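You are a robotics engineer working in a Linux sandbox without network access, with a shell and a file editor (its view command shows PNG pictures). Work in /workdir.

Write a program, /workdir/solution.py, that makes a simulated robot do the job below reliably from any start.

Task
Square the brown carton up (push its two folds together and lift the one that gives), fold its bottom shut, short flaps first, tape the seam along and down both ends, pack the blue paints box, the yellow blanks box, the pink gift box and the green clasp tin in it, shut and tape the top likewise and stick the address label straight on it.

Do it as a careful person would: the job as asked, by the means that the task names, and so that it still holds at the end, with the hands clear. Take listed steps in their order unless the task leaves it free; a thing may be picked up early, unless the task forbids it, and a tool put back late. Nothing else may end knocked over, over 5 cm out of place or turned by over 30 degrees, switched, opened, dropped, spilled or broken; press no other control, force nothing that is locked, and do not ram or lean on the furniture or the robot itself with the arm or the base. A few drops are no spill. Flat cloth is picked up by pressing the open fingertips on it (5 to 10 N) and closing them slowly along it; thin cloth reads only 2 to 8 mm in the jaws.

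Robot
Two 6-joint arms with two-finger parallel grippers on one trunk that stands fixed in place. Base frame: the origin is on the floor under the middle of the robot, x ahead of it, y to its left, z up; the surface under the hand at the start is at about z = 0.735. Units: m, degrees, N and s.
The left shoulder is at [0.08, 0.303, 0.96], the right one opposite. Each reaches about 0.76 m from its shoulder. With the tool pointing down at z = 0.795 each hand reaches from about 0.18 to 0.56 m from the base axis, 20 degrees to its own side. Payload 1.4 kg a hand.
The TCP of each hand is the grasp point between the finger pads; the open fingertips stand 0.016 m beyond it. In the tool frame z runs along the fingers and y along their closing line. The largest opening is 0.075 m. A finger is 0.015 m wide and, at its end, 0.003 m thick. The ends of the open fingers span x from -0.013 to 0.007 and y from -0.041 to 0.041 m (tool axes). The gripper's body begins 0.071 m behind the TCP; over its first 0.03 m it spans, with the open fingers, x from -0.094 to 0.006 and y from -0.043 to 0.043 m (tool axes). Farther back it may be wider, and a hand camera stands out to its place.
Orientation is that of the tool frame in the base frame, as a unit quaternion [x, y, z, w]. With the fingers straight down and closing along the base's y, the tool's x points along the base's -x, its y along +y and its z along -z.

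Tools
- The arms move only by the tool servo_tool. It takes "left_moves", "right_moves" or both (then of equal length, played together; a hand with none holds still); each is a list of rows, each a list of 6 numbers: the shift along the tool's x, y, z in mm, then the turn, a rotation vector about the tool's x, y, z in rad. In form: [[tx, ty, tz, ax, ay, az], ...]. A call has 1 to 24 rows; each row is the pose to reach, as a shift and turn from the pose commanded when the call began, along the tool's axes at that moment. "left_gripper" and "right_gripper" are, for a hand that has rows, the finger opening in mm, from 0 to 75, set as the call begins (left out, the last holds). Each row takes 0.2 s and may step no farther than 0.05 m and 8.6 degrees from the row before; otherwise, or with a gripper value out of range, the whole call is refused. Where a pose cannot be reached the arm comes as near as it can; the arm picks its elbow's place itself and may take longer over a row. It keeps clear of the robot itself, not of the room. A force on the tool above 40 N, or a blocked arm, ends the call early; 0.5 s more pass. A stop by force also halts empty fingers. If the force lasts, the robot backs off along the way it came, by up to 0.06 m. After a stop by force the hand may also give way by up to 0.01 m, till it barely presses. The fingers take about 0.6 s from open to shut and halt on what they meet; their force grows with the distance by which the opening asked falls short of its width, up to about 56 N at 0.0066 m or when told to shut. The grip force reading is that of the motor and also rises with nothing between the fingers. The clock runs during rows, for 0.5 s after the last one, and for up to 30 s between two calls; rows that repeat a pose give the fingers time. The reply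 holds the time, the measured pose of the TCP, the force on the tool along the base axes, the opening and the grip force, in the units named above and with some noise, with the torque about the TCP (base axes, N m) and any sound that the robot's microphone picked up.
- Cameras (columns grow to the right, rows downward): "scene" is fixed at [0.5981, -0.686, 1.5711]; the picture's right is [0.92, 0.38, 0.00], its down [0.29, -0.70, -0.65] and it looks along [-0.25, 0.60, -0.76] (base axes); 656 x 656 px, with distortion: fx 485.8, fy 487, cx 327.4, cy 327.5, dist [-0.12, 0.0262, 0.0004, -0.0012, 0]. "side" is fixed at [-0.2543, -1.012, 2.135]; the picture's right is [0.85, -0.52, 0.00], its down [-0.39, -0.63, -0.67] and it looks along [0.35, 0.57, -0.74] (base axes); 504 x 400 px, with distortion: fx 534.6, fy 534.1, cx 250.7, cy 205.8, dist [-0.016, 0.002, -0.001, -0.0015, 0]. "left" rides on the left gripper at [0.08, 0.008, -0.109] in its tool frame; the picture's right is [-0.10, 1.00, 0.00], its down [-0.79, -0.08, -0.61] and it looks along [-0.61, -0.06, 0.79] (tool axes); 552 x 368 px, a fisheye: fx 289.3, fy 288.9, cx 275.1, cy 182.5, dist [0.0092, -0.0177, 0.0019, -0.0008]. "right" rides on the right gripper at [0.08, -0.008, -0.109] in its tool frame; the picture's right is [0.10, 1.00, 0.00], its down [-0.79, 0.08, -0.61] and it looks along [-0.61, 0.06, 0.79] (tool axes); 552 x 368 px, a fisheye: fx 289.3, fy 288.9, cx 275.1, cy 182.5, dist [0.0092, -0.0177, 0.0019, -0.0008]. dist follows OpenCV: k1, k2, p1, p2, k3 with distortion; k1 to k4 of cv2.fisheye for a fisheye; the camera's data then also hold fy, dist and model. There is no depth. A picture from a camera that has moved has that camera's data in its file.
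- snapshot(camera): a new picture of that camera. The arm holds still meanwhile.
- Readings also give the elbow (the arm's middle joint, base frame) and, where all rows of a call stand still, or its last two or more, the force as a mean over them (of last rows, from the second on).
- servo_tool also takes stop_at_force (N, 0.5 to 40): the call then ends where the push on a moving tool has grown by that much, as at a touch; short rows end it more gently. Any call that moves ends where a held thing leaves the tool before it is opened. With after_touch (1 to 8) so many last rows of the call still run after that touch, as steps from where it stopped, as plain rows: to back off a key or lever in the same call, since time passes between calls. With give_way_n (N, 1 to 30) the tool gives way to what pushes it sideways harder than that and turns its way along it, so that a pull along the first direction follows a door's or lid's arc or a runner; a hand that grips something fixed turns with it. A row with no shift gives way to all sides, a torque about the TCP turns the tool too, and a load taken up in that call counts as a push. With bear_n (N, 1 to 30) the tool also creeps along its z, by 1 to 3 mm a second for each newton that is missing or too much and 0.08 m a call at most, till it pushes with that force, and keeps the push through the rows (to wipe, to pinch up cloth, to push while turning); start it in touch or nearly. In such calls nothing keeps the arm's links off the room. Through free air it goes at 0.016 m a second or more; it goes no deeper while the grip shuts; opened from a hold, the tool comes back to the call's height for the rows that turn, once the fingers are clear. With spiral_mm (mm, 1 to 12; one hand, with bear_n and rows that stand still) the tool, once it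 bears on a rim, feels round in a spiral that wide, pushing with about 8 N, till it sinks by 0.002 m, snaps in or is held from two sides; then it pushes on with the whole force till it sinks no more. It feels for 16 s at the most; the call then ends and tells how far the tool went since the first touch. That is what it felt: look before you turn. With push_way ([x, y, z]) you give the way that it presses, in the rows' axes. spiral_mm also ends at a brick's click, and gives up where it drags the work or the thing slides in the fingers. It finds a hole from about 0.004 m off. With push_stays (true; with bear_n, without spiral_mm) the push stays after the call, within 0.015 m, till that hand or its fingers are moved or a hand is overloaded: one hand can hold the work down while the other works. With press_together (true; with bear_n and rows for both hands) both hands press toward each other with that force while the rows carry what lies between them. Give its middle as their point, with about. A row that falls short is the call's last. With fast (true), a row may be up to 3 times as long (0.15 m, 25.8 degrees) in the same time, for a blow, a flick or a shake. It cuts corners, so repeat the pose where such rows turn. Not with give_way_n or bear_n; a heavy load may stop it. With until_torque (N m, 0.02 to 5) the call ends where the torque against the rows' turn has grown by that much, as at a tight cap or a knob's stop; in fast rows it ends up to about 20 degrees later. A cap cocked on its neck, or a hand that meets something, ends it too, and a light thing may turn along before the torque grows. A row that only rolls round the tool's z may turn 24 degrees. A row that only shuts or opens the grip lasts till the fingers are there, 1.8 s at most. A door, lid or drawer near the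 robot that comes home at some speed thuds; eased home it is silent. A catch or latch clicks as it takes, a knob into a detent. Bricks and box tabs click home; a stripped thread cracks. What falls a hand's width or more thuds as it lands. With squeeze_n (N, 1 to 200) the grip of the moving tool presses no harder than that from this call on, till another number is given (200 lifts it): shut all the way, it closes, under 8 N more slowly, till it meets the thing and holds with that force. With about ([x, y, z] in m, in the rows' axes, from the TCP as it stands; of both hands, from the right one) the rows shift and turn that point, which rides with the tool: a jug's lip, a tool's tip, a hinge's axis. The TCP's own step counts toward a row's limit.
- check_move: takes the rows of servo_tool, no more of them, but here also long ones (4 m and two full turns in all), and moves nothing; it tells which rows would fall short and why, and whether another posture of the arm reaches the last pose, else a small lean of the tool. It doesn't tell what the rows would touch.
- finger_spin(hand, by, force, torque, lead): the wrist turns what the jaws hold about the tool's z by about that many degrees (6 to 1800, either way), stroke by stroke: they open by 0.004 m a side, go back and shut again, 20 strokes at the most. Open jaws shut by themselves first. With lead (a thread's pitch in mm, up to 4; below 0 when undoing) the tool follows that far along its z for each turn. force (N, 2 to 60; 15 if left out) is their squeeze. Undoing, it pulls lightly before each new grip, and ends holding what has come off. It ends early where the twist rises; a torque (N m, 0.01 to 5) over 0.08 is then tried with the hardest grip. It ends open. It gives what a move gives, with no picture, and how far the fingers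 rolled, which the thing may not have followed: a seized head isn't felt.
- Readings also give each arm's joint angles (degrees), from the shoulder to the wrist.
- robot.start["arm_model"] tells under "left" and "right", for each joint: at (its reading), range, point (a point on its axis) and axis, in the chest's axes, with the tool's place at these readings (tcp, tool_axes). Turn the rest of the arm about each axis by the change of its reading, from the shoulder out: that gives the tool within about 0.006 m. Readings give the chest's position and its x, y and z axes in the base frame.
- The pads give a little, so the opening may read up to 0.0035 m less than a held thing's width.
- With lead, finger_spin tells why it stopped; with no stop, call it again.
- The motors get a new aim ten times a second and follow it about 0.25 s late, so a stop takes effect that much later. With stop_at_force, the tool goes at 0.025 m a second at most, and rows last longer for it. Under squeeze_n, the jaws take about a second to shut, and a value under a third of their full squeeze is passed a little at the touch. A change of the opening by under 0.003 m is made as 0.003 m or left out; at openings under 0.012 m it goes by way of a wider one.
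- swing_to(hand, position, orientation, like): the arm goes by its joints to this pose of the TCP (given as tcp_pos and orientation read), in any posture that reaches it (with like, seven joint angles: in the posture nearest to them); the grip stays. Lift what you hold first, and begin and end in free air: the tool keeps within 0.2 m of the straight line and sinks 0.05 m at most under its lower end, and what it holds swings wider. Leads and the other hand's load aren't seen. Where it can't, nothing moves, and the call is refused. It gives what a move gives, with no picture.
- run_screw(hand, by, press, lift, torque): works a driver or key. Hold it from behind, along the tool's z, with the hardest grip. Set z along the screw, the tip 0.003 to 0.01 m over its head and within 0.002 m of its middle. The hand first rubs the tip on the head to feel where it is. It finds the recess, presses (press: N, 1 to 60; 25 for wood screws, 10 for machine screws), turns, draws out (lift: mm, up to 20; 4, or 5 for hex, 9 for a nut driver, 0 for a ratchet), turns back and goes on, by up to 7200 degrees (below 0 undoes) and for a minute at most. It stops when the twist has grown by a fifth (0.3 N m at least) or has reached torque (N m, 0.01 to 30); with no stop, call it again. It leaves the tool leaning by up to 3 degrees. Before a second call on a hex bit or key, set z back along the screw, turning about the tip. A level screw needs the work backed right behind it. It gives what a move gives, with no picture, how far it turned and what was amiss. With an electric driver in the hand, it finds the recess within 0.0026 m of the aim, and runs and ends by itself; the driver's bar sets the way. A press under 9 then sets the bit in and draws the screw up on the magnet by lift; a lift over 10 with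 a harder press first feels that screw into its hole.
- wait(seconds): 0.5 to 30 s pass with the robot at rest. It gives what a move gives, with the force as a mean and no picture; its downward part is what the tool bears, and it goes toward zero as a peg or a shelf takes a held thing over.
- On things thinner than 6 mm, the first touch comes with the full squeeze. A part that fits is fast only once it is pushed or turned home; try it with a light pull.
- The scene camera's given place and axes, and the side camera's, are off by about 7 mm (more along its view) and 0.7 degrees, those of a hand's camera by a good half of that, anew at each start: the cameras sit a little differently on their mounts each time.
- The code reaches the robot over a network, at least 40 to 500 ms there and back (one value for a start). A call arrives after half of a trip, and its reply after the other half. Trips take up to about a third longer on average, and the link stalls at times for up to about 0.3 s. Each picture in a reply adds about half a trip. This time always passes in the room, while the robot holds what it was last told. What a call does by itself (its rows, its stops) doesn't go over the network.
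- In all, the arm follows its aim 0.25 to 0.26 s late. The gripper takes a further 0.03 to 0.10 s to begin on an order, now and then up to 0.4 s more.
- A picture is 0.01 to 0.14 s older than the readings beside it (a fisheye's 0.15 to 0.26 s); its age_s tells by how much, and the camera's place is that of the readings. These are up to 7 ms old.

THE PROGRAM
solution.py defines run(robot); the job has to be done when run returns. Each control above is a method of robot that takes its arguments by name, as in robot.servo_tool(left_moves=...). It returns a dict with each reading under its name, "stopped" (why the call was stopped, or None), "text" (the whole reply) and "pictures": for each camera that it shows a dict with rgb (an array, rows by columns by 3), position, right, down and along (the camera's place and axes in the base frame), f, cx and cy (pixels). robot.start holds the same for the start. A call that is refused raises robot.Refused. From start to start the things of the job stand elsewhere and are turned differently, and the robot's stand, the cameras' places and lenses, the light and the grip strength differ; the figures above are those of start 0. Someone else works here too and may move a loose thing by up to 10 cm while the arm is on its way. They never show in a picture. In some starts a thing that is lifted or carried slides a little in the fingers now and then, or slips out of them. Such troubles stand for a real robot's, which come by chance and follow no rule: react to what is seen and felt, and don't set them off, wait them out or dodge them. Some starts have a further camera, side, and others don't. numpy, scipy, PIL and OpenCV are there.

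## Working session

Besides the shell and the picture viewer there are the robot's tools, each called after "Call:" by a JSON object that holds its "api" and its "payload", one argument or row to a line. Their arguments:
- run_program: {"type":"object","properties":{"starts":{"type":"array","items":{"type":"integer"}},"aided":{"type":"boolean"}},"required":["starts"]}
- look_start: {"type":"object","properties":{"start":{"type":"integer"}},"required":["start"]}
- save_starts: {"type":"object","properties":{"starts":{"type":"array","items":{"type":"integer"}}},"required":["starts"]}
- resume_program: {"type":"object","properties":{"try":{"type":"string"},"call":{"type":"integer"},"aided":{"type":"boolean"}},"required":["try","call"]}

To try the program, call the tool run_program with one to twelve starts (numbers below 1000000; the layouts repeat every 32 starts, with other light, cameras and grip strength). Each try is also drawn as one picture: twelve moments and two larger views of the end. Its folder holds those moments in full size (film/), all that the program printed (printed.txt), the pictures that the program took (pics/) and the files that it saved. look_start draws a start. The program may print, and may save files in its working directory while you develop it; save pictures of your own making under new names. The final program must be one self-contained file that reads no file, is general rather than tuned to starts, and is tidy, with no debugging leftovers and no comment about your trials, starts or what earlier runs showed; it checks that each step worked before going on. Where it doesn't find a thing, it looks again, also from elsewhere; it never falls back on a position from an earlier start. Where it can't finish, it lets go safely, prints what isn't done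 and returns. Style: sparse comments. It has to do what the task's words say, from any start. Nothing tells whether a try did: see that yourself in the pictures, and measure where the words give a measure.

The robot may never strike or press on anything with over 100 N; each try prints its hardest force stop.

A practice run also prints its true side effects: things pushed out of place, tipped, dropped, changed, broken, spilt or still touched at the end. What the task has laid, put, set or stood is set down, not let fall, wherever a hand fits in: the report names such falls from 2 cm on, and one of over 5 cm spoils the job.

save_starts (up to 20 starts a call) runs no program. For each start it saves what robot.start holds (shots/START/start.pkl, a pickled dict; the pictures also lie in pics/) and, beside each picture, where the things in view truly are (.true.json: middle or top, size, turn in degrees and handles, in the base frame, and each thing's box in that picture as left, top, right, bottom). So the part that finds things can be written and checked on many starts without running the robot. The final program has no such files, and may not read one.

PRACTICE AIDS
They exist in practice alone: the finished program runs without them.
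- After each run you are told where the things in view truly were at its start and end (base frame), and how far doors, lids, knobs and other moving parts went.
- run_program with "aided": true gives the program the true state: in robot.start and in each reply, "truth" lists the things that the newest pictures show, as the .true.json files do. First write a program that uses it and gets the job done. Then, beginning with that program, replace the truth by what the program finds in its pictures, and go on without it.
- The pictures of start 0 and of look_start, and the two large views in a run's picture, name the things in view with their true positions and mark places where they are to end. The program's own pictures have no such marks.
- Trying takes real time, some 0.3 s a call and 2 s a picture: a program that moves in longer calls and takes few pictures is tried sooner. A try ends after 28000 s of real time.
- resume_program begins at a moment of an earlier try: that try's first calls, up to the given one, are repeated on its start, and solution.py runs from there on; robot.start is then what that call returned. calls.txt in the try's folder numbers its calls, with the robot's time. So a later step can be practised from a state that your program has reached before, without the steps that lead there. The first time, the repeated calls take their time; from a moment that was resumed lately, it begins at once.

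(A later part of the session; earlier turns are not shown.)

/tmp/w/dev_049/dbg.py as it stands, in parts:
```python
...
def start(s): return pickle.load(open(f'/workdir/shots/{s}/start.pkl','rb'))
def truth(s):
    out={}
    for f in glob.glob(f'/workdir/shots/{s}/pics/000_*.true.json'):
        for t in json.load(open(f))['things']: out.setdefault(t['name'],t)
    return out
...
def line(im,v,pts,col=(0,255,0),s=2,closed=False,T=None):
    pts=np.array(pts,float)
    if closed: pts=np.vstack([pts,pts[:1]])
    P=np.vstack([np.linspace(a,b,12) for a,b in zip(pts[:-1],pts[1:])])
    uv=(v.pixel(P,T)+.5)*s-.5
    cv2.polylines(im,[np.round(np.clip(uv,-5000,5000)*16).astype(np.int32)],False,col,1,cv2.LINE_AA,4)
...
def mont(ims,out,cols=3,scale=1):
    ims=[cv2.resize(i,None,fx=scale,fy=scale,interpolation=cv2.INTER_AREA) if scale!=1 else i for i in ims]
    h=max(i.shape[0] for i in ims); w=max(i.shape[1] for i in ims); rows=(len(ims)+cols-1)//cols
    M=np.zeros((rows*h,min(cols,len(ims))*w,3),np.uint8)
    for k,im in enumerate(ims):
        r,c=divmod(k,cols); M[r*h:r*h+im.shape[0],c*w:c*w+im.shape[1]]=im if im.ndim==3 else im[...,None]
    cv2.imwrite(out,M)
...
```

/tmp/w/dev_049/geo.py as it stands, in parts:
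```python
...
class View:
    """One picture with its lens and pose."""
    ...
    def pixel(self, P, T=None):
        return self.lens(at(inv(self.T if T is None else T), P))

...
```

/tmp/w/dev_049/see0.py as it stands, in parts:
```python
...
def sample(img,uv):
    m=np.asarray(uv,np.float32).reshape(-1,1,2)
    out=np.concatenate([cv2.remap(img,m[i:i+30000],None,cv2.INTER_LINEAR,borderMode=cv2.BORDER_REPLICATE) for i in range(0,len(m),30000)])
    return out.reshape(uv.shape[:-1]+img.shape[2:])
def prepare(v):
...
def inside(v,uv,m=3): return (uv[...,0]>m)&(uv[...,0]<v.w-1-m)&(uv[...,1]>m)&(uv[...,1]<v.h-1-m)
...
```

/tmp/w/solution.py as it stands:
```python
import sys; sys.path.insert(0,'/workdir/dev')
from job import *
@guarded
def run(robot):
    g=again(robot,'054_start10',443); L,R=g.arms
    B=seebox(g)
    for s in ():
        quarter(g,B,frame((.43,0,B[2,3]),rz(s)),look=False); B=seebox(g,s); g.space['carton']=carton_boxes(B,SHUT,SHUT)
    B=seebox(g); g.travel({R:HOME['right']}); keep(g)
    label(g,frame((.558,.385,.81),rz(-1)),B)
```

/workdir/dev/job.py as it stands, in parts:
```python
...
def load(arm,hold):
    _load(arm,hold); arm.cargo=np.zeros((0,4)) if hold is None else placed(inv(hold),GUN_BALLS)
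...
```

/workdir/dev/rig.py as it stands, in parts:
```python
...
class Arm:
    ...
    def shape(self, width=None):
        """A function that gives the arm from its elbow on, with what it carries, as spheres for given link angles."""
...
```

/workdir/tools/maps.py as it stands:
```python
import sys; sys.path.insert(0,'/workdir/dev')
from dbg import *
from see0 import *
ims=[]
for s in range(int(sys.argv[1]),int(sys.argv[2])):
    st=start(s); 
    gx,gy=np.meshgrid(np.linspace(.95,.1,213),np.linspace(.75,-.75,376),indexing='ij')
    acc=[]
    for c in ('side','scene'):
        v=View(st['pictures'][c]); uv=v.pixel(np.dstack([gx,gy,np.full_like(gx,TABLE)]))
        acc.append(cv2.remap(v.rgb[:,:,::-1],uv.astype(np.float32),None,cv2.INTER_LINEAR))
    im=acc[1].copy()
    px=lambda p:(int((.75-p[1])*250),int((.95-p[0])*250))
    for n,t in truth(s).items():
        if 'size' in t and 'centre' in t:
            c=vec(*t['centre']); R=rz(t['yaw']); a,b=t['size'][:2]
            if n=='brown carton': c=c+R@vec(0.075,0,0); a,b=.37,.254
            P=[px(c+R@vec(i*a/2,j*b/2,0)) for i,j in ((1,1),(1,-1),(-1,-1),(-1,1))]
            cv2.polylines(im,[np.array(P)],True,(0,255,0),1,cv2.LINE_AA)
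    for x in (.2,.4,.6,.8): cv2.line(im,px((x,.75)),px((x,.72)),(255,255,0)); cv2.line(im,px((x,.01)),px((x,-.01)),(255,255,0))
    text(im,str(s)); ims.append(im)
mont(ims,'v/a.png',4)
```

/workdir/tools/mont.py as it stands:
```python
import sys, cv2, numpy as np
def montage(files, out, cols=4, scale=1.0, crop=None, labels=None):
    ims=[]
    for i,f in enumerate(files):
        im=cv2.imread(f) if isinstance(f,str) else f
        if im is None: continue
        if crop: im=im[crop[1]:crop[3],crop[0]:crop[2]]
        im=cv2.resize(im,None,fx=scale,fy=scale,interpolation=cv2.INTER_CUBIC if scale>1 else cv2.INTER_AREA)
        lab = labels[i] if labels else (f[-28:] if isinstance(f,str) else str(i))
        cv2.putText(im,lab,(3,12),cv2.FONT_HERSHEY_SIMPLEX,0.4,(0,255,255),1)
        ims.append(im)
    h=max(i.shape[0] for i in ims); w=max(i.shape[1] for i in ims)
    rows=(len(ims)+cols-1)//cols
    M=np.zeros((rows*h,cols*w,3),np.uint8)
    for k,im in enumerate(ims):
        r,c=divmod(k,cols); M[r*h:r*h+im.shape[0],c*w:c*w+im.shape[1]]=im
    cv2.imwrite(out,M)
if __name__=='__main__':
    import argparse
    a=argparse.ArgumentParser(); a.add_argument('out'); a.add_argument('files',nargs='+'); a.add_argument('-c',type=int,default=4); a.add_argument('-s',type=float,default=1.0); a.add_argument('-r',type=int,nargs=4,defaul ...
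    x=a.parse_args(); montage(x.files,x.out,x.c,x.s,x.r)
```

```bash
cd /workdir; ls runs/045_start10 runs/047_start10; cat runs/045_start10/solution.py runs/046_start10/solution.py runs/047_start10/solution.py runs/054_start10/solution.py runs/057_start10/solution.py; python3 tools/mont.py v/a.png shots/10/pics/000_scene.png shots/29/pics/000_scene.png -c 2 -s 1.0; cat shots/10/pics/000_scene.true.json | python3 -c "
import json,sys
d=json.load(sys.stdin)
for t in d['things']: print(t)"
```

```text
runs/045_start10:
calls.txt
ck
film
film.png
log.txt
pics
printed.txt
snaps
solution.py

runs/047_start10:
calls.txt
ck
film
film.png
log.txt
pics
printed.txt
snaps
solution.py
trace.txt
import sys; sys.path.insert(0,'/workdir/dev')
from job import *
@guarded
def run(robot):
    g=again(robot,'039_start10',123); L,R=g.arms
    B=seebox(g); say(B[:3,3])
    tape_pass(g,B,0,True); snap(g); keep(g)
    if g.robot.truth['brown carton front bottom flap']['now']<84: return
    G=frame((0.55,-0.40,0.764),rz(-82))
    g.move({R:gun_at(at(B,(-.2,0,.11)),119,115)@REVERSED})
    g.travel({R:up(G@REVERSED,.17)}); g.move({R:up(G@REVERSED,.07)}); lay_gun(g,G,REVERSED); tr(g,'red tape gun')
    g.move({R:frame((.33,-.25,.98),down(0,20))})
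    B=seebox(g); keep(g)
    quarter(g,B,frame(B[:3,3],rz(40))); B=seebox(g,40); keep(g)
    quarter(g,B,frame(B[:3,3],rz(-55))); B=seebox(g); keep(g)
import sys; sys.path.insert(0,'/workdir/dev')
from job import *
@guarded
def run(robot):
    g=again(robot,'045_start10',189); L,R=g.arms
    B=seebox(g); say(B[:3,3],heading(B[:3,0]))
    hold=lambda h:tip(at(B,(.07,0,.053+h)),B[:3,:3]@down(180,30))
    g.move({L:L.within(up(L.goal,.03)),R:frame((.33,-.25,.98),down(0,20))}); g.travel({L:hold(.04)},left_gripper=50); g.move({L:hold(0)},step=.012); g.move({L:hold(0)},rows=2,push={L:-UP*12})
    G=frame((0.546,-0.41,0.764),rz(-85)); s=heading(B[:3,0])
    say(take_gun(g,G,REVERSED)); g.move({R:up(R.goal,.1)}); g.travel({R:gun_at(at(B,(-.19,0,.1)),s,120)@REVERSED}); keep(g)
    B=seebox(g); tape_pass(g,B,0,False); snap(g); keep(g)
    G=frame((0.55,-0.40,0.764),rz(-82))
    g.move({R:gun_at(at(B,(-.2,0,.11)),s,115)@REVERSED})
    g.travel({R:up(G@REVERSED,.17)}); g.move({R:up(G@REVERSED,.07)}); lay_gun(g,G,REVERSED); tr(g,'red tape gun')
    g.move({L:L.goal},rows=2,push={L:O}); g.move({R:frame((.40,-.25,.98),down(0,20)),L:L.within(shifted(L.goal,B[:3,0]*.09+UP*.03))})
    B=seebox(g); keep(g); c=B[:3,3]
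    roll(g,c,heading(B[:3,0]),True,vec(.45,0,0)); tr(g,'brown carton'); keep(g)
    roll(g,vec(.45,0,0),heading(B[:3,0]),False,vec(.45,0,0)); tr(g,'brown carton'); keep(g)
import sys; sys.path.insert(0,'/workdir/dev')
from job import *
@guarded
def run(robot):
    g=again(robot,'046_start10',201); L,R=g.arms; true_space(g)
    B=seebox(g); s=heading(B[:3,0]); g.space['carton']=carton_boxes(B,SHUT)
    tape_pass(g,B,0,False); snap(g); keep(g)
    G=frame((0.55,-0.40,0.764),rz(-82))
    g.travel({R:up(G@REVERSED,.07)}); lay_gun(g,G,REVERSED); g.space['gun']=gun_boxes(G)
    g.move({L:L.goal},rows=2,push={L:O}); g.move({L:L.within(shifted(L.goal,B[:3,0]*.03+UP*.03))})
    B=seebox(g); keep(g); c=B[:3,3]
    roll(g,c,heading(B[:3,0]),True,vec(.45,0,0)); keep(g)
    roll(g,vec(.45,0,0),heading(B[:3,0]),False,vec(.45,0,0)); keep(g)
import sys; sys.path.insert(0,'/workdir/dev')
from job import *
@guarded
def run(robot):
    g=again(robot,'053_start10',402); L,R=g.arms; G=frame((.526,-.398,.764),rz(-83))
    for k in (0,1):
        fetch(g,G); B=seebox(g); g.space['carton']=carton_boxes(B,SHUT,SHUT); g.travel({R:gun_at(at(B,(-.17,0,.1)),heading(B[:3,0]),115)@REVERSED})
        tape_pass(g,B,0,not k); snap(g); park(g,G); snap(g); keep(g); G=gun_now(g)
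        if k: break
        B=seebox(g); quarter(g,B,frame(B[:3,3],rz(25)),look=False); B=seebox(g,25)
        quarter(g,B,frame((.43,0,B[2,3]),rz(-68)),look=False); B=seebox(g); g.space['carton']=carton_boxes(B,SHUT,SHUT)
        hold=lambda h:tip(at(B,(.07,0,.053+h)),B[:3,:3]@down(180,30))
        g.travel({L:hold(.04)},left_gripper=50); g.move({L:hold(0)},step=.012); g.move({L:hold(0)},rows=2,push={L:-UP*12}); keep(g)
    g.move({L:L.goal},rows=2,push={L:O}); g.move({L:L.within(up(L.goal,.04))}); B=seebox(g); keep(g)
    label(g,frame((.558,.385,.81),rz(-1)),B)
import sys; sys.path.insert(0,'/workdir/dev')
from job import *
@guarded
def run(robot):
    g=again(robot,'056_start10',410); L,R=g.arms; G=frame((.526,-.398,.764),rz(-83))
    B=seebox(g); g.space['carton']=carton_boxes(B,SHUT,SHUT); X=B[:3,0]; s=heading(X)
    def go(x,z,b,F=O,**k): g.move({R:gun_at(at(B,(x,0,z+.053)),s,b)@g.grasp,L:L.goal},push={R:F,L:-UP*14-X*(F@X)},**k)
    where=lambda:at(inv(B),at(R.pose,R.contact))-(0,0,.053)
    def ro(t):
        snap(g,q=1); T=true_gun(g,R.pose@inv(g.grasp))
        say(g.robot.n,t,'roller',(where()*1000).round(0),'true',((at(inv(B),at(T,ROLLER))-(0,0,.053))*1000).round(0),'P',(R.pressing@B[:3,:3]).round(1),'F',(R.force@B[:3,:3]).round(1),g.robot.truth['red tape gun']['n']==g.robot.n,g.robot.truth['brown carton']['centre'])
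    b=112; go(-.15,-.046,b); ro('near'); go(-.124,-.046,b,X*1.5,step=.012); x=where()[0]; ro('touch')
    for F in (3.3,4,4.7,5.5,7,9):
        go(x,-.046,b,X*F,rows=2); ro(F); go(x,-.015,b,X*F+UP*.5,step=.007); rip='heard: rip' in g.robot.last['text']; ro('up')
        if rip: break
        go(x-.012,-.015,b); go(x-.012,-.046,b); go(x,-.046,b,X)
    keep(g)
    for z in (-.004,.004,.012): go(x,z,b,X*3+UP*.5,step=.005); ro('edge')
    go(-.09,.012,b,X-UP*2,step=.008); ro('over'); go(-.08,.012,b,X-UP*5,step=.005); ro('top'); go(-.02,.012,100,X*.5-UP*5,step=.009); ro('top')
{'name': 'brown carton', 'centre': [0.423, 0.124, 0.737], 'size': [0.22, 0.101, 0.004], 'yaw': -90.0, 'tilt': 0, 'foot_top_z': [0.735, 0.738]}
{'name': 'blue paints box', 'centre': [0.332, 0.482, 0.754], 'size': [0.095, 0.045, 0.038], 'yaw': -51.0, 'tilt': 0, 'foot_top_z': [0.735, 0.773], 'box': [465, 195, 487, 232]}
{'name': 'brown carton inside', 'top': [0.378, 0.124, 0.813], 'size': [0.208, 0.138], 'yaw': -90.0}
{'name': 'yellow blanks box', 'centre': [0.291, 0.311, 0.752], 'size': [0.085, 0.05, 0.034], 'yaw': 64.0, 'tilt': 0, 'foot_top_z': [0.735, 0.769], 'box': [402, 220, 442, 249]}
{'name': 'pink gift box', 'centre': [0.424, 0.381, 0.749], 'size': [0.07, 0.05, 0.028], 'yaw': 3.0, 'tilt': 0, 'foot_top_z': [0.735, 0.763], 'box': [461, 236, 497, 269]}
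{'name': 'green clasp tin', 'centre': [0.391, -0.422, 0.752], 'size': [0.047, 0.047, 0.034], 'yaw': -113.0, 'tilt': 0, 'foot_top_z': [0.735, 0.769], 'box': [188, 432, 215, 459]}
{'name': 'address label', 'centre': [0.558, 0.384, 0.81], 'size': [0.076, 0.114, 0.0], 'yaw': -90.0, 'tilt': 0, 'foot_top_z': [0.809, 0.811], 'box': [501, 246, 559, 292]}
{'name': 'brown carton back bottom flap', 'centre': [0.334, -0.026, 0.746], 'handles': [[0.304, -0.062, 0.746]], 'moves': 'turns', 'axis': [0.0, -1.0, 0.0], 'pivot': [0.372, -0.026, 0.746], 'now': 0.0, 'shut_open': [90.0, 0.0], 'box': [288, 284, 380, 357]}
{'name': 'brown carton back wall', 'centre': [0.423, -0.026, 0.746], 'moves': 'turns', 'axis': [-1.0, 0.0, 0.0], 'pivot': [0.423, -0.136, 0.744], 'now': 178.0, 'shut_open': [90.0, 0.0], 'box': [307, 303, 412, 390]}
{'name': 'brown carton right wall', 'centre': [0.423, -0.061, 0.739], 'moves': 'turns', 'axis': [-1.0, 0.0, 0.0], 'pivot': [0.423, 0.014, 0.738], 'now': 2.0, 'shut_open': [90.0, 0.0], 'box': [308, 359, 338, 390]}
{'name': 'brown carton front bottom flap', 'centre': [0.334, 0.124, 0.737], 'handles': [[0.304, 0.16, 0.737]], 'moves': 'turns', 'axis': [0.0, 1.0, 0.0], 'pivot': [0.372, 0.124, 0.737], 'now': 0.0, 'shut_open': [90.0, 0.0], 'box': [359, 255, 402, 303]}
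{'name': 'brown carton left bottom flap', 'centre': [0.338, 0.159, 0.743], 'handles': [[0.308, 0.135, 0.744]], 'moves': 'turns', 'axis': [0.0, -1.0, 0.03], 'pivot': [0.376, 0.159, 0.743], 'now': 0.0, 'shut_open': [90.0, 0.0], 'box': [361, 255, 424, 303]}
{'name': 'brown carton back top flap', 'centre': [0.512, -0.026, 0.746], 'handles': [[0.542, -0.026, 0.746]], 'moves': 'turns', 'axis': [0.0, 1.0, 0.0], 'pivot': [0.474, -0.026, 0.746], 'now': 0.0, 'shut_open': [90.0, 0.0], 'box': [340, 332, 436, 415]}
{'name': 'brown carton left wall', 'centre': [0.423, 0.159, 0.743], 'moves': 'turns', 'axis': [-1.0, 0.0, 0.0], 'pivot': [0.423, 0.084, 0.744], 'now': 2.0, 'shut_open': [90.0, 0.0], 'box': [382, 272, 454, 330]}
{'name': 'red tape gun', 'centre': [0.446, -0.252, 0.764], 'size': [0.307, 0.125, 0.058], 'yaw': 2.0, 'tilt': 0, 'foot_top_z': [0.735, 0.793], 'handles': [[0.354, -0.273, 0.764]], 'box': [230, 361, 330, 489]}
{'name': 'brown carton front top flap', 'centre': [0.512, 0.124, 0.737], 'handles': [[0.542, 0.124, 0.737]], 'moves': 'turns', 'axis': [0.0, -1.0, 0.0], 'pivot': [0.474, 0.124, 0.737], 'now': 0.0, 'shut_open': [90.0, 0.0], 'box': [412, 318, 478, 374]}
```

View /workdir/v/a.png

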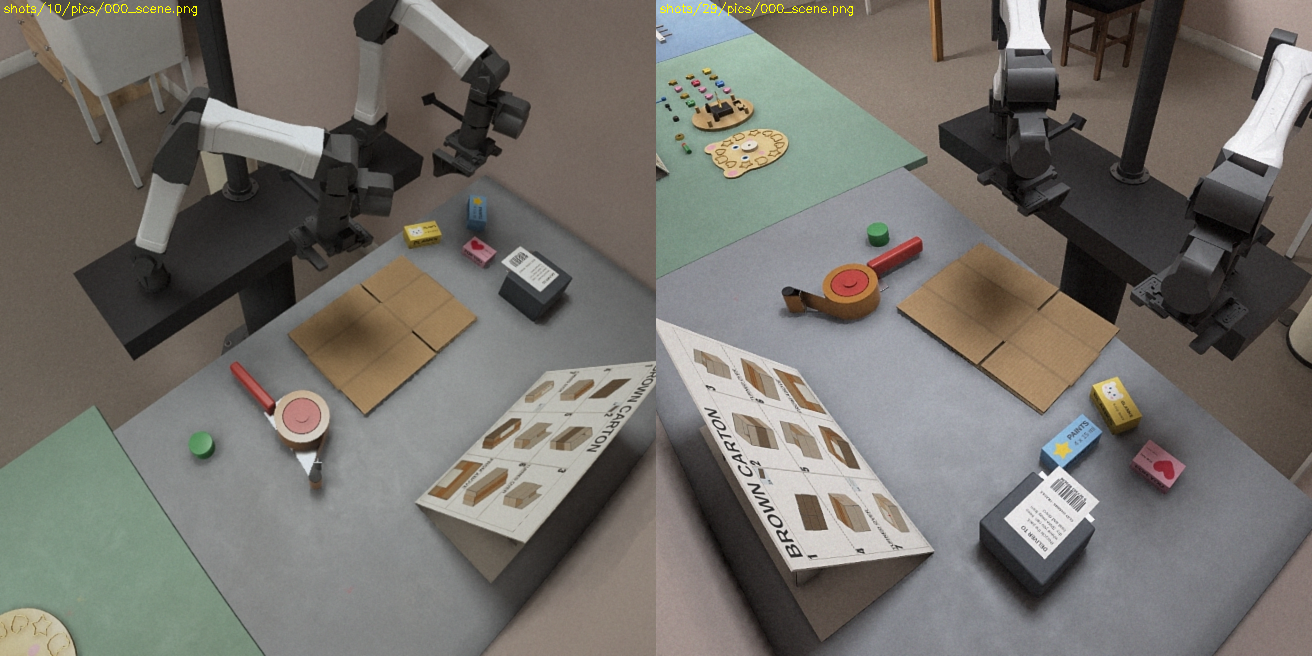

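```bash
cd /workdir; python3 tools/maps.py 0 16; cp v/a.png v/b.png; python3 tools/maps.py 16 32; python3 - <<'E'
import sys; sys.path.insert(0,'dev')
from dbg import *
for s in range(32):
    st=start(s); p=st['pictures']['scene']
    print(s,np.round(p['position'],2),p['rgb'].shape[:2],round(p['f']),'side' in st['pictures'] and np.round(st['pictures']['side']['position'],2), end=' | ' if s%2==0 else '\n')
E
```

```text
0 [ 0.6  -0.69  1.57] (656, 656) 486 [-0.25 -1.01  2.13] | 1 [-0.01 -0.95  1.56] (656, 656) 771 [ 0.76 -0.59  1.58]
2 [ 0.58 -0.55  1.71] (656, 656) 488 [-0.63 -0.84  1.98] | 3 [ 0.09 -0.89  1.42] (656, 656) 603 [ 0.77 -0.91  1.94]
4 [ 0.28 -0.46  1.71] (656, 656) 555 [0.14 0.56 1.71] | 5 [-0.02 -0.78  1.45] (656, 656) 646 [-0.35 -1.32  1.85]
6 [ 0.36 -0.69  1.61] (656, 656) 570 [-0.2  -1.05  2.12] | 7 [ 0.21 -0.38  1.74] (656, 656) 735 [ 0.75 -0.61  1.48]
8 [ 0.13 -0.75  1.55] (656, 656) 656 [ 0.78 -0.98  1.86] | 9 [ 0.81 -0.66  1.45] (656, 656) 471 [-0.64 -1.54  2.14]
10 [ 0.8  -0.45  1.7 ] (656, 656) 494 [-0.3  -1.21  1.89] | 11 [ 0.26 -0.79  1.55] (656, 656) 565 [ 0.2  -1.34  2.05]
12 [ 0.51 -0.71  1.5 ] (656, 656) 526 [ 0.15 -0.12  1.86] | 13 [ 0.66 -0.66  1.64] (656, 656) 463 [0.01 0.04 2.22]
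14 [ 0.16 -0.78  1.55] (656, 656) 609 [ 0.77 -0.75  1.55] | 15 [ 0.28 -0.63  1.69] (656, 656) 582 [ 0.96 -0.81  1.94]
16 [ 0.13 -0.99  1.78] (656, 656) 771 [ 0.81 -0.84  1.86] | 17 [ 0.18 -0.69  1.59] (656, 656) 635 [-0.04 -1.21  2.09]
18 [ 0.4  -0.85  1.61] (656, 656) 596 [-0.22 -1.28  2.02] | 19 [ 0.78 -0.64  1.64] (656, 656) 530 [ 0.04 -0.66  1.64]
20 [-0.14 -1.49  1.75] (656, 656) 771 [ 0.77 -0.84  1.94] | 21 [ 0.85 -0.75  1.59] (656, 656) 466 [-0.39 -1.21  1.91]
22 [-0.   -0.5   1.68] (656, 656) 569 [ 0.79 -0.6   1.65] | 23 [-0.02 -1.09  1.6 ] (656, 656) 771 [ 0.42 -0.68  1.67]
24 [ 0.1  -1.06  1.56] (656, 656) 771 [ 0.81 -0.62  1.46] | 25 [ 0.1  -0.55  1.68] (656, 656) 584 [-0.12 -0.99  2.25]
26 [ 0.81 -1.04  2.19] (656, 656) 771 [ 0.08 -0.65  1.53] | 27 [ 0.75 -0.47  1.67] (656, 656) 475 [ 0.24 -0.78  1.39]
28 [ 0.81 -0.59  1.57] (656, 656) 490 [-0.22 -0.97  2.2 ] | 29 [0.85 0.57 1.54] (656, 656) 530 [ 0.18 -0.51  1.54]
30 [ 0.25 -0.54  1.7 ] (656, 656) 580 [ 0.95 -0.91  1.75] | 31 [ 0.36 -0.85  1.46] (656, 656) 638 [ 0.85 -0.49  1.72]
```

View /workdir/v/b.png

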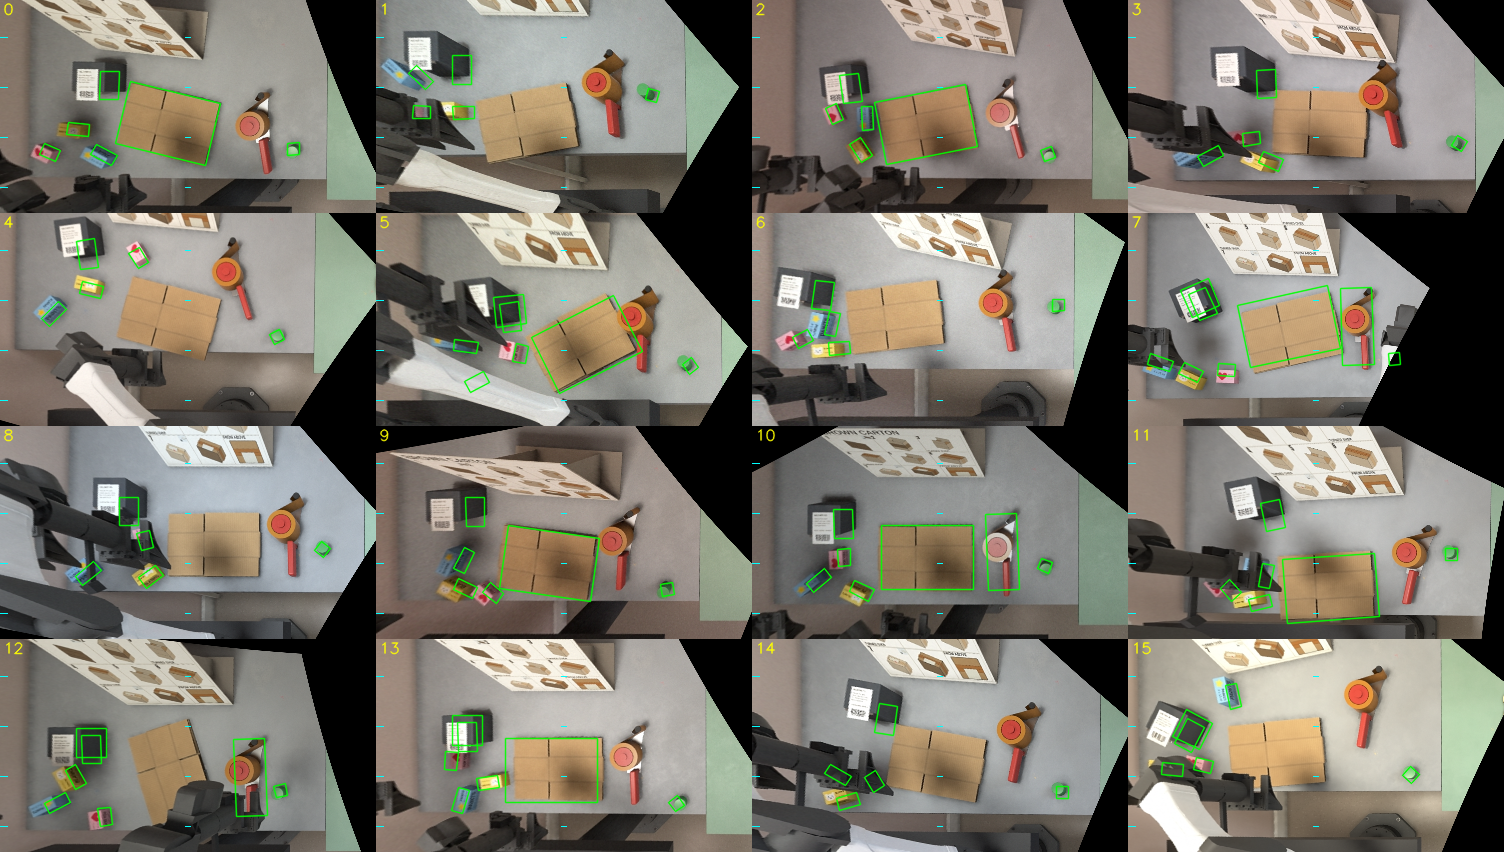

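View /workdir/v/a.png

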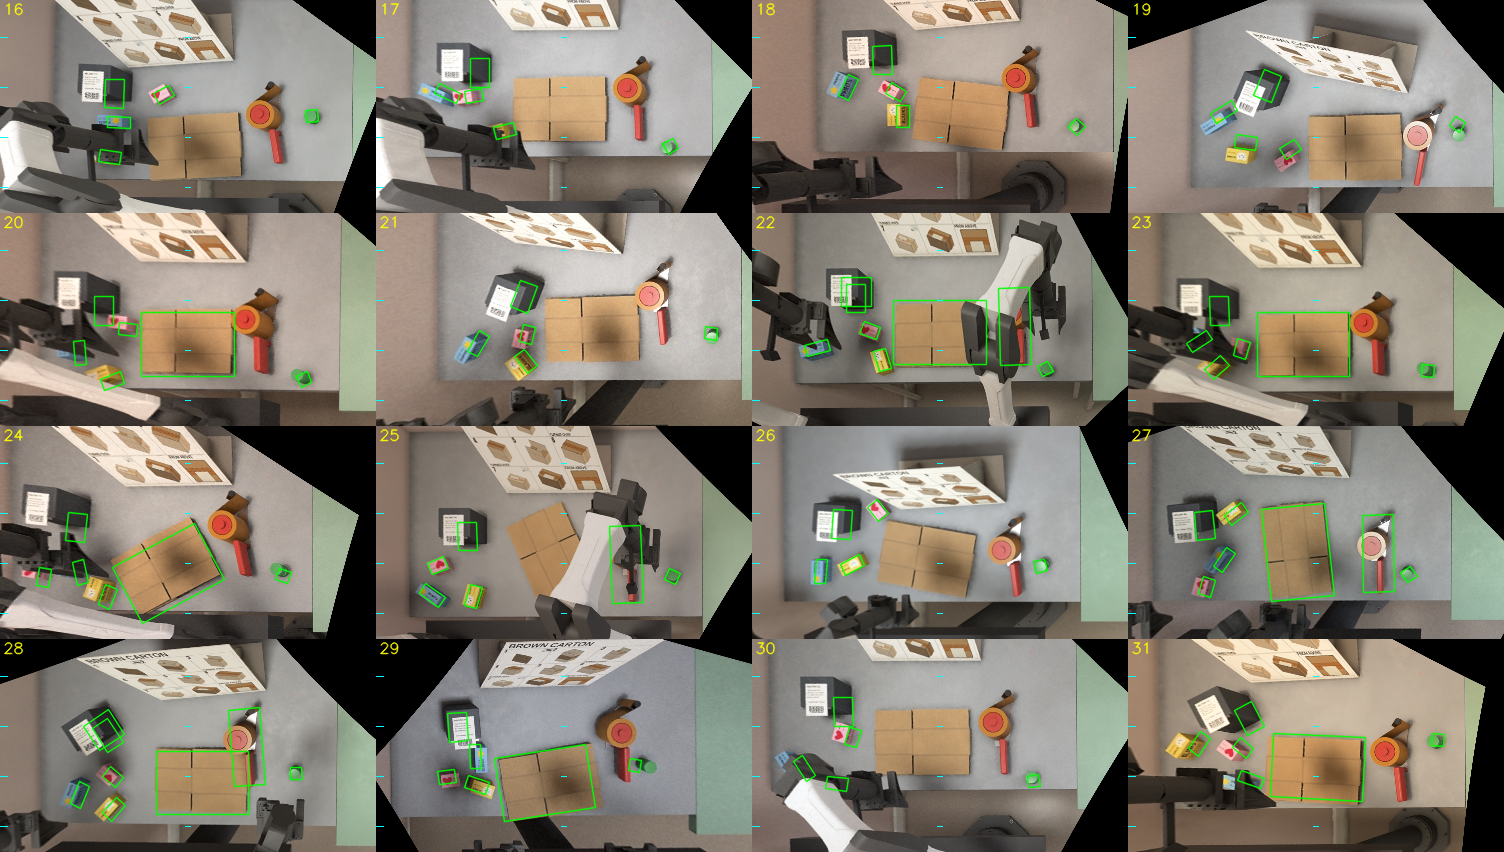

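```bash
cd /workdir; cat > /tmp/col.py <<'E'
import sys; sys.path.insert(0,'/workdir/dev')
from dbg import *
from see0 import *
S={}
def add(k,v,P):
    uv=v.pixel(P); ok=inside(v,uv)
    if ok.mean()<.9: return
    a=np.c_[sample(v.ab,uv[ok]),sample(v.grey,uv[ok])]
    S.setdefault(k,[]).append(a)
g=np.array([(x,y) for x in np.linspace(-1,1,9) for y in np.linspace(-1,1,9)])
for s in range(32):
    st=start(s); T=truth(s)
    for c in ('scene','side','left','right'):
        try: v=prepare(View(st['pictures'][c]))
        except Exception as e: print(s,c,'fail'); continue
        # colour-only statistics: robust because we plot everything that is saturated
        m=(v.grey>.3); a=v.ab[m][::7]
        S.setdefault('all',[]).append(a)
A=np.vstack(S['all'])
H,_,_=np.histogram2d(A[:,1],A[:,0],bins=(180,250),range=((-.5,1.3),(-.9,1.6)))
im=cv2.applyColorMap(np.clip(np.log1p(H)*28,0,255).astype(np.uint8),cv2.COLORMAP_TURBO)[::-1]
im=cv2.resize(im,None,fx=4,fy=4,interpolation=cv2.INTER_NEAREST).copy()
for a in np.arange(-.8,1.6,.2): x=int((a+.9)*400); cv2.line(im,(x,710),(x,720),(255,255,255)); cv2.putText(im,'%.1f'%a,(x-12,705),0,.4,(255,255,255))
for b in np.arange(-.4,1.3,.2): y=720-int((b+.5)*400); cv2.line(im,(0,y),(10,y),(255,255,255)); cv2.putText(im,'%.1f'%b,(12,y+4),0,.4,(255,255,255))
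cv2.imwrite('v/a.png',im)
E
python3 /tmp/col.py 2>&1 | tail -5; python3 - <<'E'
import pickle
L=pickle.load(open('/workdir/runs/004_start13/log.pkl','rb')); print(type(L),len(L)); 
x=L[3]; print(type(x), [type(i) for i in x] if isinstance(x,(list,tuple)) else list(x))
E
cat runs/004_start13/solution.py; ls /tmp/*.py
```

```text
<class 'dict'> 2
import sys; sys.path.insert(0,'/workdir/dev')
from rig0 import *
def run(robot):
    g=Rig(robot); rng=np.random.default_rng(5)
    t={x['name']:x for x in robot.start['truth']}
    c=np.array(t['brown carton back wall']['centre']); a=np.array(t['brown carton back wall']['axis']); c=c+0.075*np.cross(a,[0,0,1])
    print(c)
    try:
        park={h:frame((0.25,0.42*g.side[h],0.97),down(0,10)) for h in g.side}
        g.play({h:[park[h]] for h in park})
        for h in ('right','left'):
            k=0
            while k<16:
                R=rz(rng.uniform(-70,70)-g.side[h]*30)@ry(-rng.uniform(-15,55))@rx(rng.uniform(-30,30))@DOWN
                d=unit(vec(-0.45,0,0.89)); aim=c+np.r_[rng.uniform(-.06,.06,2),0]
                cam=aim-R@d*rng.uniform(0.24,0.36)
                T=frame(cam-R@vec(0.08,0,-0.109),R)
                if T[2,3]<0.83 or inverse(g.side[h],T)[1]<5 or T[0,3]<0.24 or at(T,(-0.094,0,-0.07))[2]<0.82: continue
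                if min(inverse(g.side[h],blend(g.cmd[h],T,u))[1] for u in np.linspace(0,1,12))<1: continue
                if g.go(h,T) is None: continue
                g.look(h); k+=1
                print(h,(g.q(h)-inverse(g.side[h],T)[0]).round(1),np.round(g.last[h+'_ft_force'],1),apart(forward(g.side[h],g.q(h))[0],g.read(h)))
            g.go(h,park[h])
        g.look('scene')
    finally: g.save()
/tmp/col.py
/tmp/r.py
/tmp/s1.py
/tmp/s2.py
/tmp/s3.py
/tmp/s4.py
/tmp/s5.py
/tmp/scan.py
/tmp/t.py
/tmp/t2.py
/tmp/t3.py
/tmp/t4.py
/tmp/t5.pyTraceback (most recent call last):
  File "<stdin>", line 3, in <module>
KeyError: 3
```

View /workdir/v/a.png

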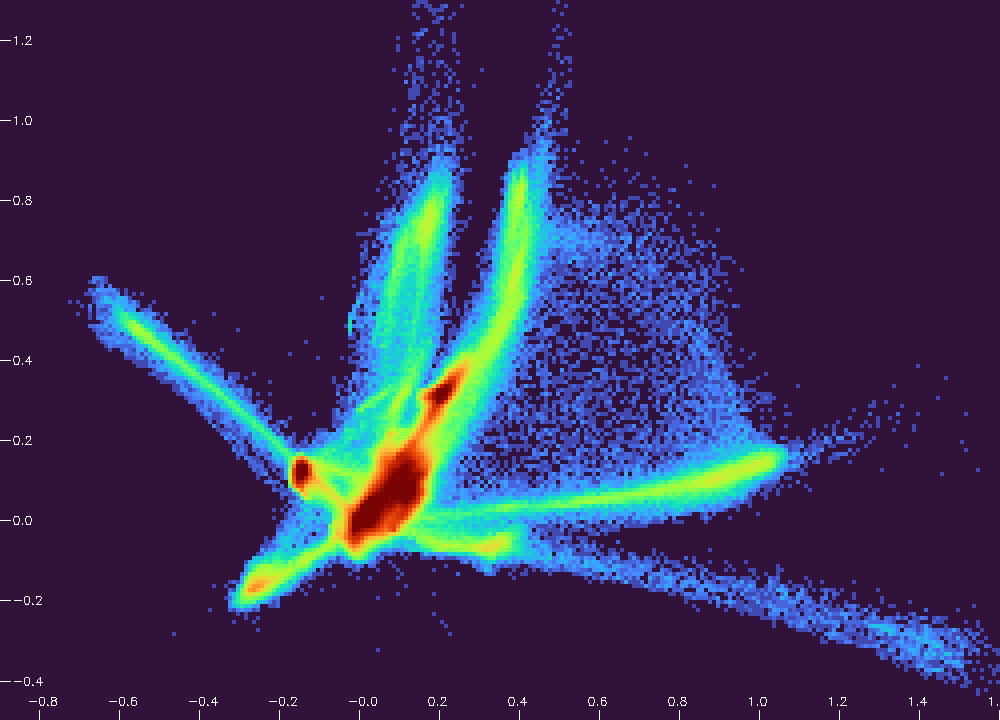

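```bash
cd /workdir; cat dev/rig0.py | sed -n 1,36p | grep -n -A6 "def look\|def save"; cat > /tmp/c2.py <<'E'
import sys; sys.path.insert(0,'/workdir/dev')
from dbg import *
from see0 import *
import glob
for s in (10,13,23):
    D=pickle.load(open(f'/workdir/runs/004_start{s}/log.pkl','rb')); print({k:type(v) for k,v in D.items()})
    break
print(glob.glob('/workdir/runs/004_start13/pics/*')[:6])
for s in (13,23):
  for c in ('left','right'):
    o=[]
    for f in sorted(glob.glob(f'/workdir/runs/004_start{s}/pics/*_{c}.png'))[:14]:
        v=load(f); c3=cv2.GaussianBlur(v.rgb.astype(np.float32),(0,0),0.7)+4; L=np.log(c3); ab=np.dstack([L[...,0]-L[...,1],L[...,1]-L[...,2]]); prepare(v)
        o.append('%.3f,%.3f,%d'%(*(ab-v.ab)[0,0],c3.mean(2)[0,0]/v.grey[0,0]))
    print(s,c,' '.join(o))
ims=[]
for s in (7,10,29,4,3,19):
    v=View(start(s)['pictures']['scene']); T=truth(s); 
    import see0; prepare(v); red=(v.ab[...,0]>.45)&(v.ab[...,1]<.3)&(v.ab[...,1]>.02); y,x=np.nonzero(red); x,y=int(np.median(x)),int(np.median(y))
    ims.append(cv2.resize(v.rgb[max(0,y-90):y+90,max(0,x-110):x+110,::-1],None,fx=2.2,fy=2.2,interpolation=cv2.INTER_CUBIC))
mont(ims,'/workdir/v/a.png',3)
E
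python3 /tmp/c2.py
```

```text
35:    def look(s,c): return View(s.call('snapshot',camera=c)['pictures'][c],c)
36:    def save(s): pickle.dump(dict(start=s.robot.start,log=s.log),open('log.pkl','wb'))
{'start': <class 'dict'>, 'log': <class 'list'>}
['/workdir/runs/004_start13/pics/021_right.json', '/workdir/runs/004_start13/pics/054_left.png', '/workdir/runs/004_start13/pics/028_right.json', '/workdir/runs/004_start13/pics/016_right.json', '/workdir/runs/004_start13/pics/074_left.png', '/workdir/runs/004_start13/pics/044_left.png']
13 left 0.055,0.037,162 0.053,0.036,171 0.055,0.038,163 0.053,0.037,162 0.054,0.036,168 0.054,0.037,163 0.054,0.036,170 0.055,0.037,165 0.053,0.035,183 0.053,0.037,148 0.054,0.038,167 0.054,0.037,168 0.053,0.036,167 0.056,0.038,161
13 right 0.058,0.046,165 0.057,0.046,174 0.059,0.046,155 0.059,0.047,177 0.058,0.047,169 0.058,0.046,170 0.056,0.046,184 0.058,0.046,176 0.058,0.046,168 0.059,0.046,165 0.059,0.047,174 0.059,0.047,170 0.057,0.045,162 0.057,0.046,170
23 left 0.070,0.085,174 0.067,0.084,176 0.069,0.085,171 0.067,0.084,160 0.068,0.083,171 0.070,0.086,165 0.070,0.085,166 0.070,0.087,168 0.068,0.085,171 0.068,0.085,163 0.068,0.085,173 0.069,0.086,154 0.068,0.084,178 0.071,0.086,155
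23 right 0.001,0.043,156 0.000,0.044,164 0.002,0.045,162 0.001,0.045,158 0.002,0.046,159 0.001,0.044,166 0.001,0.044,177 0.002,0.045,149 0.001,0.043,158 0.003,0.045,155 0.000,0.042,166 0.001,0.043,165 0.002,0.044,148 0.001,0.043,169
```

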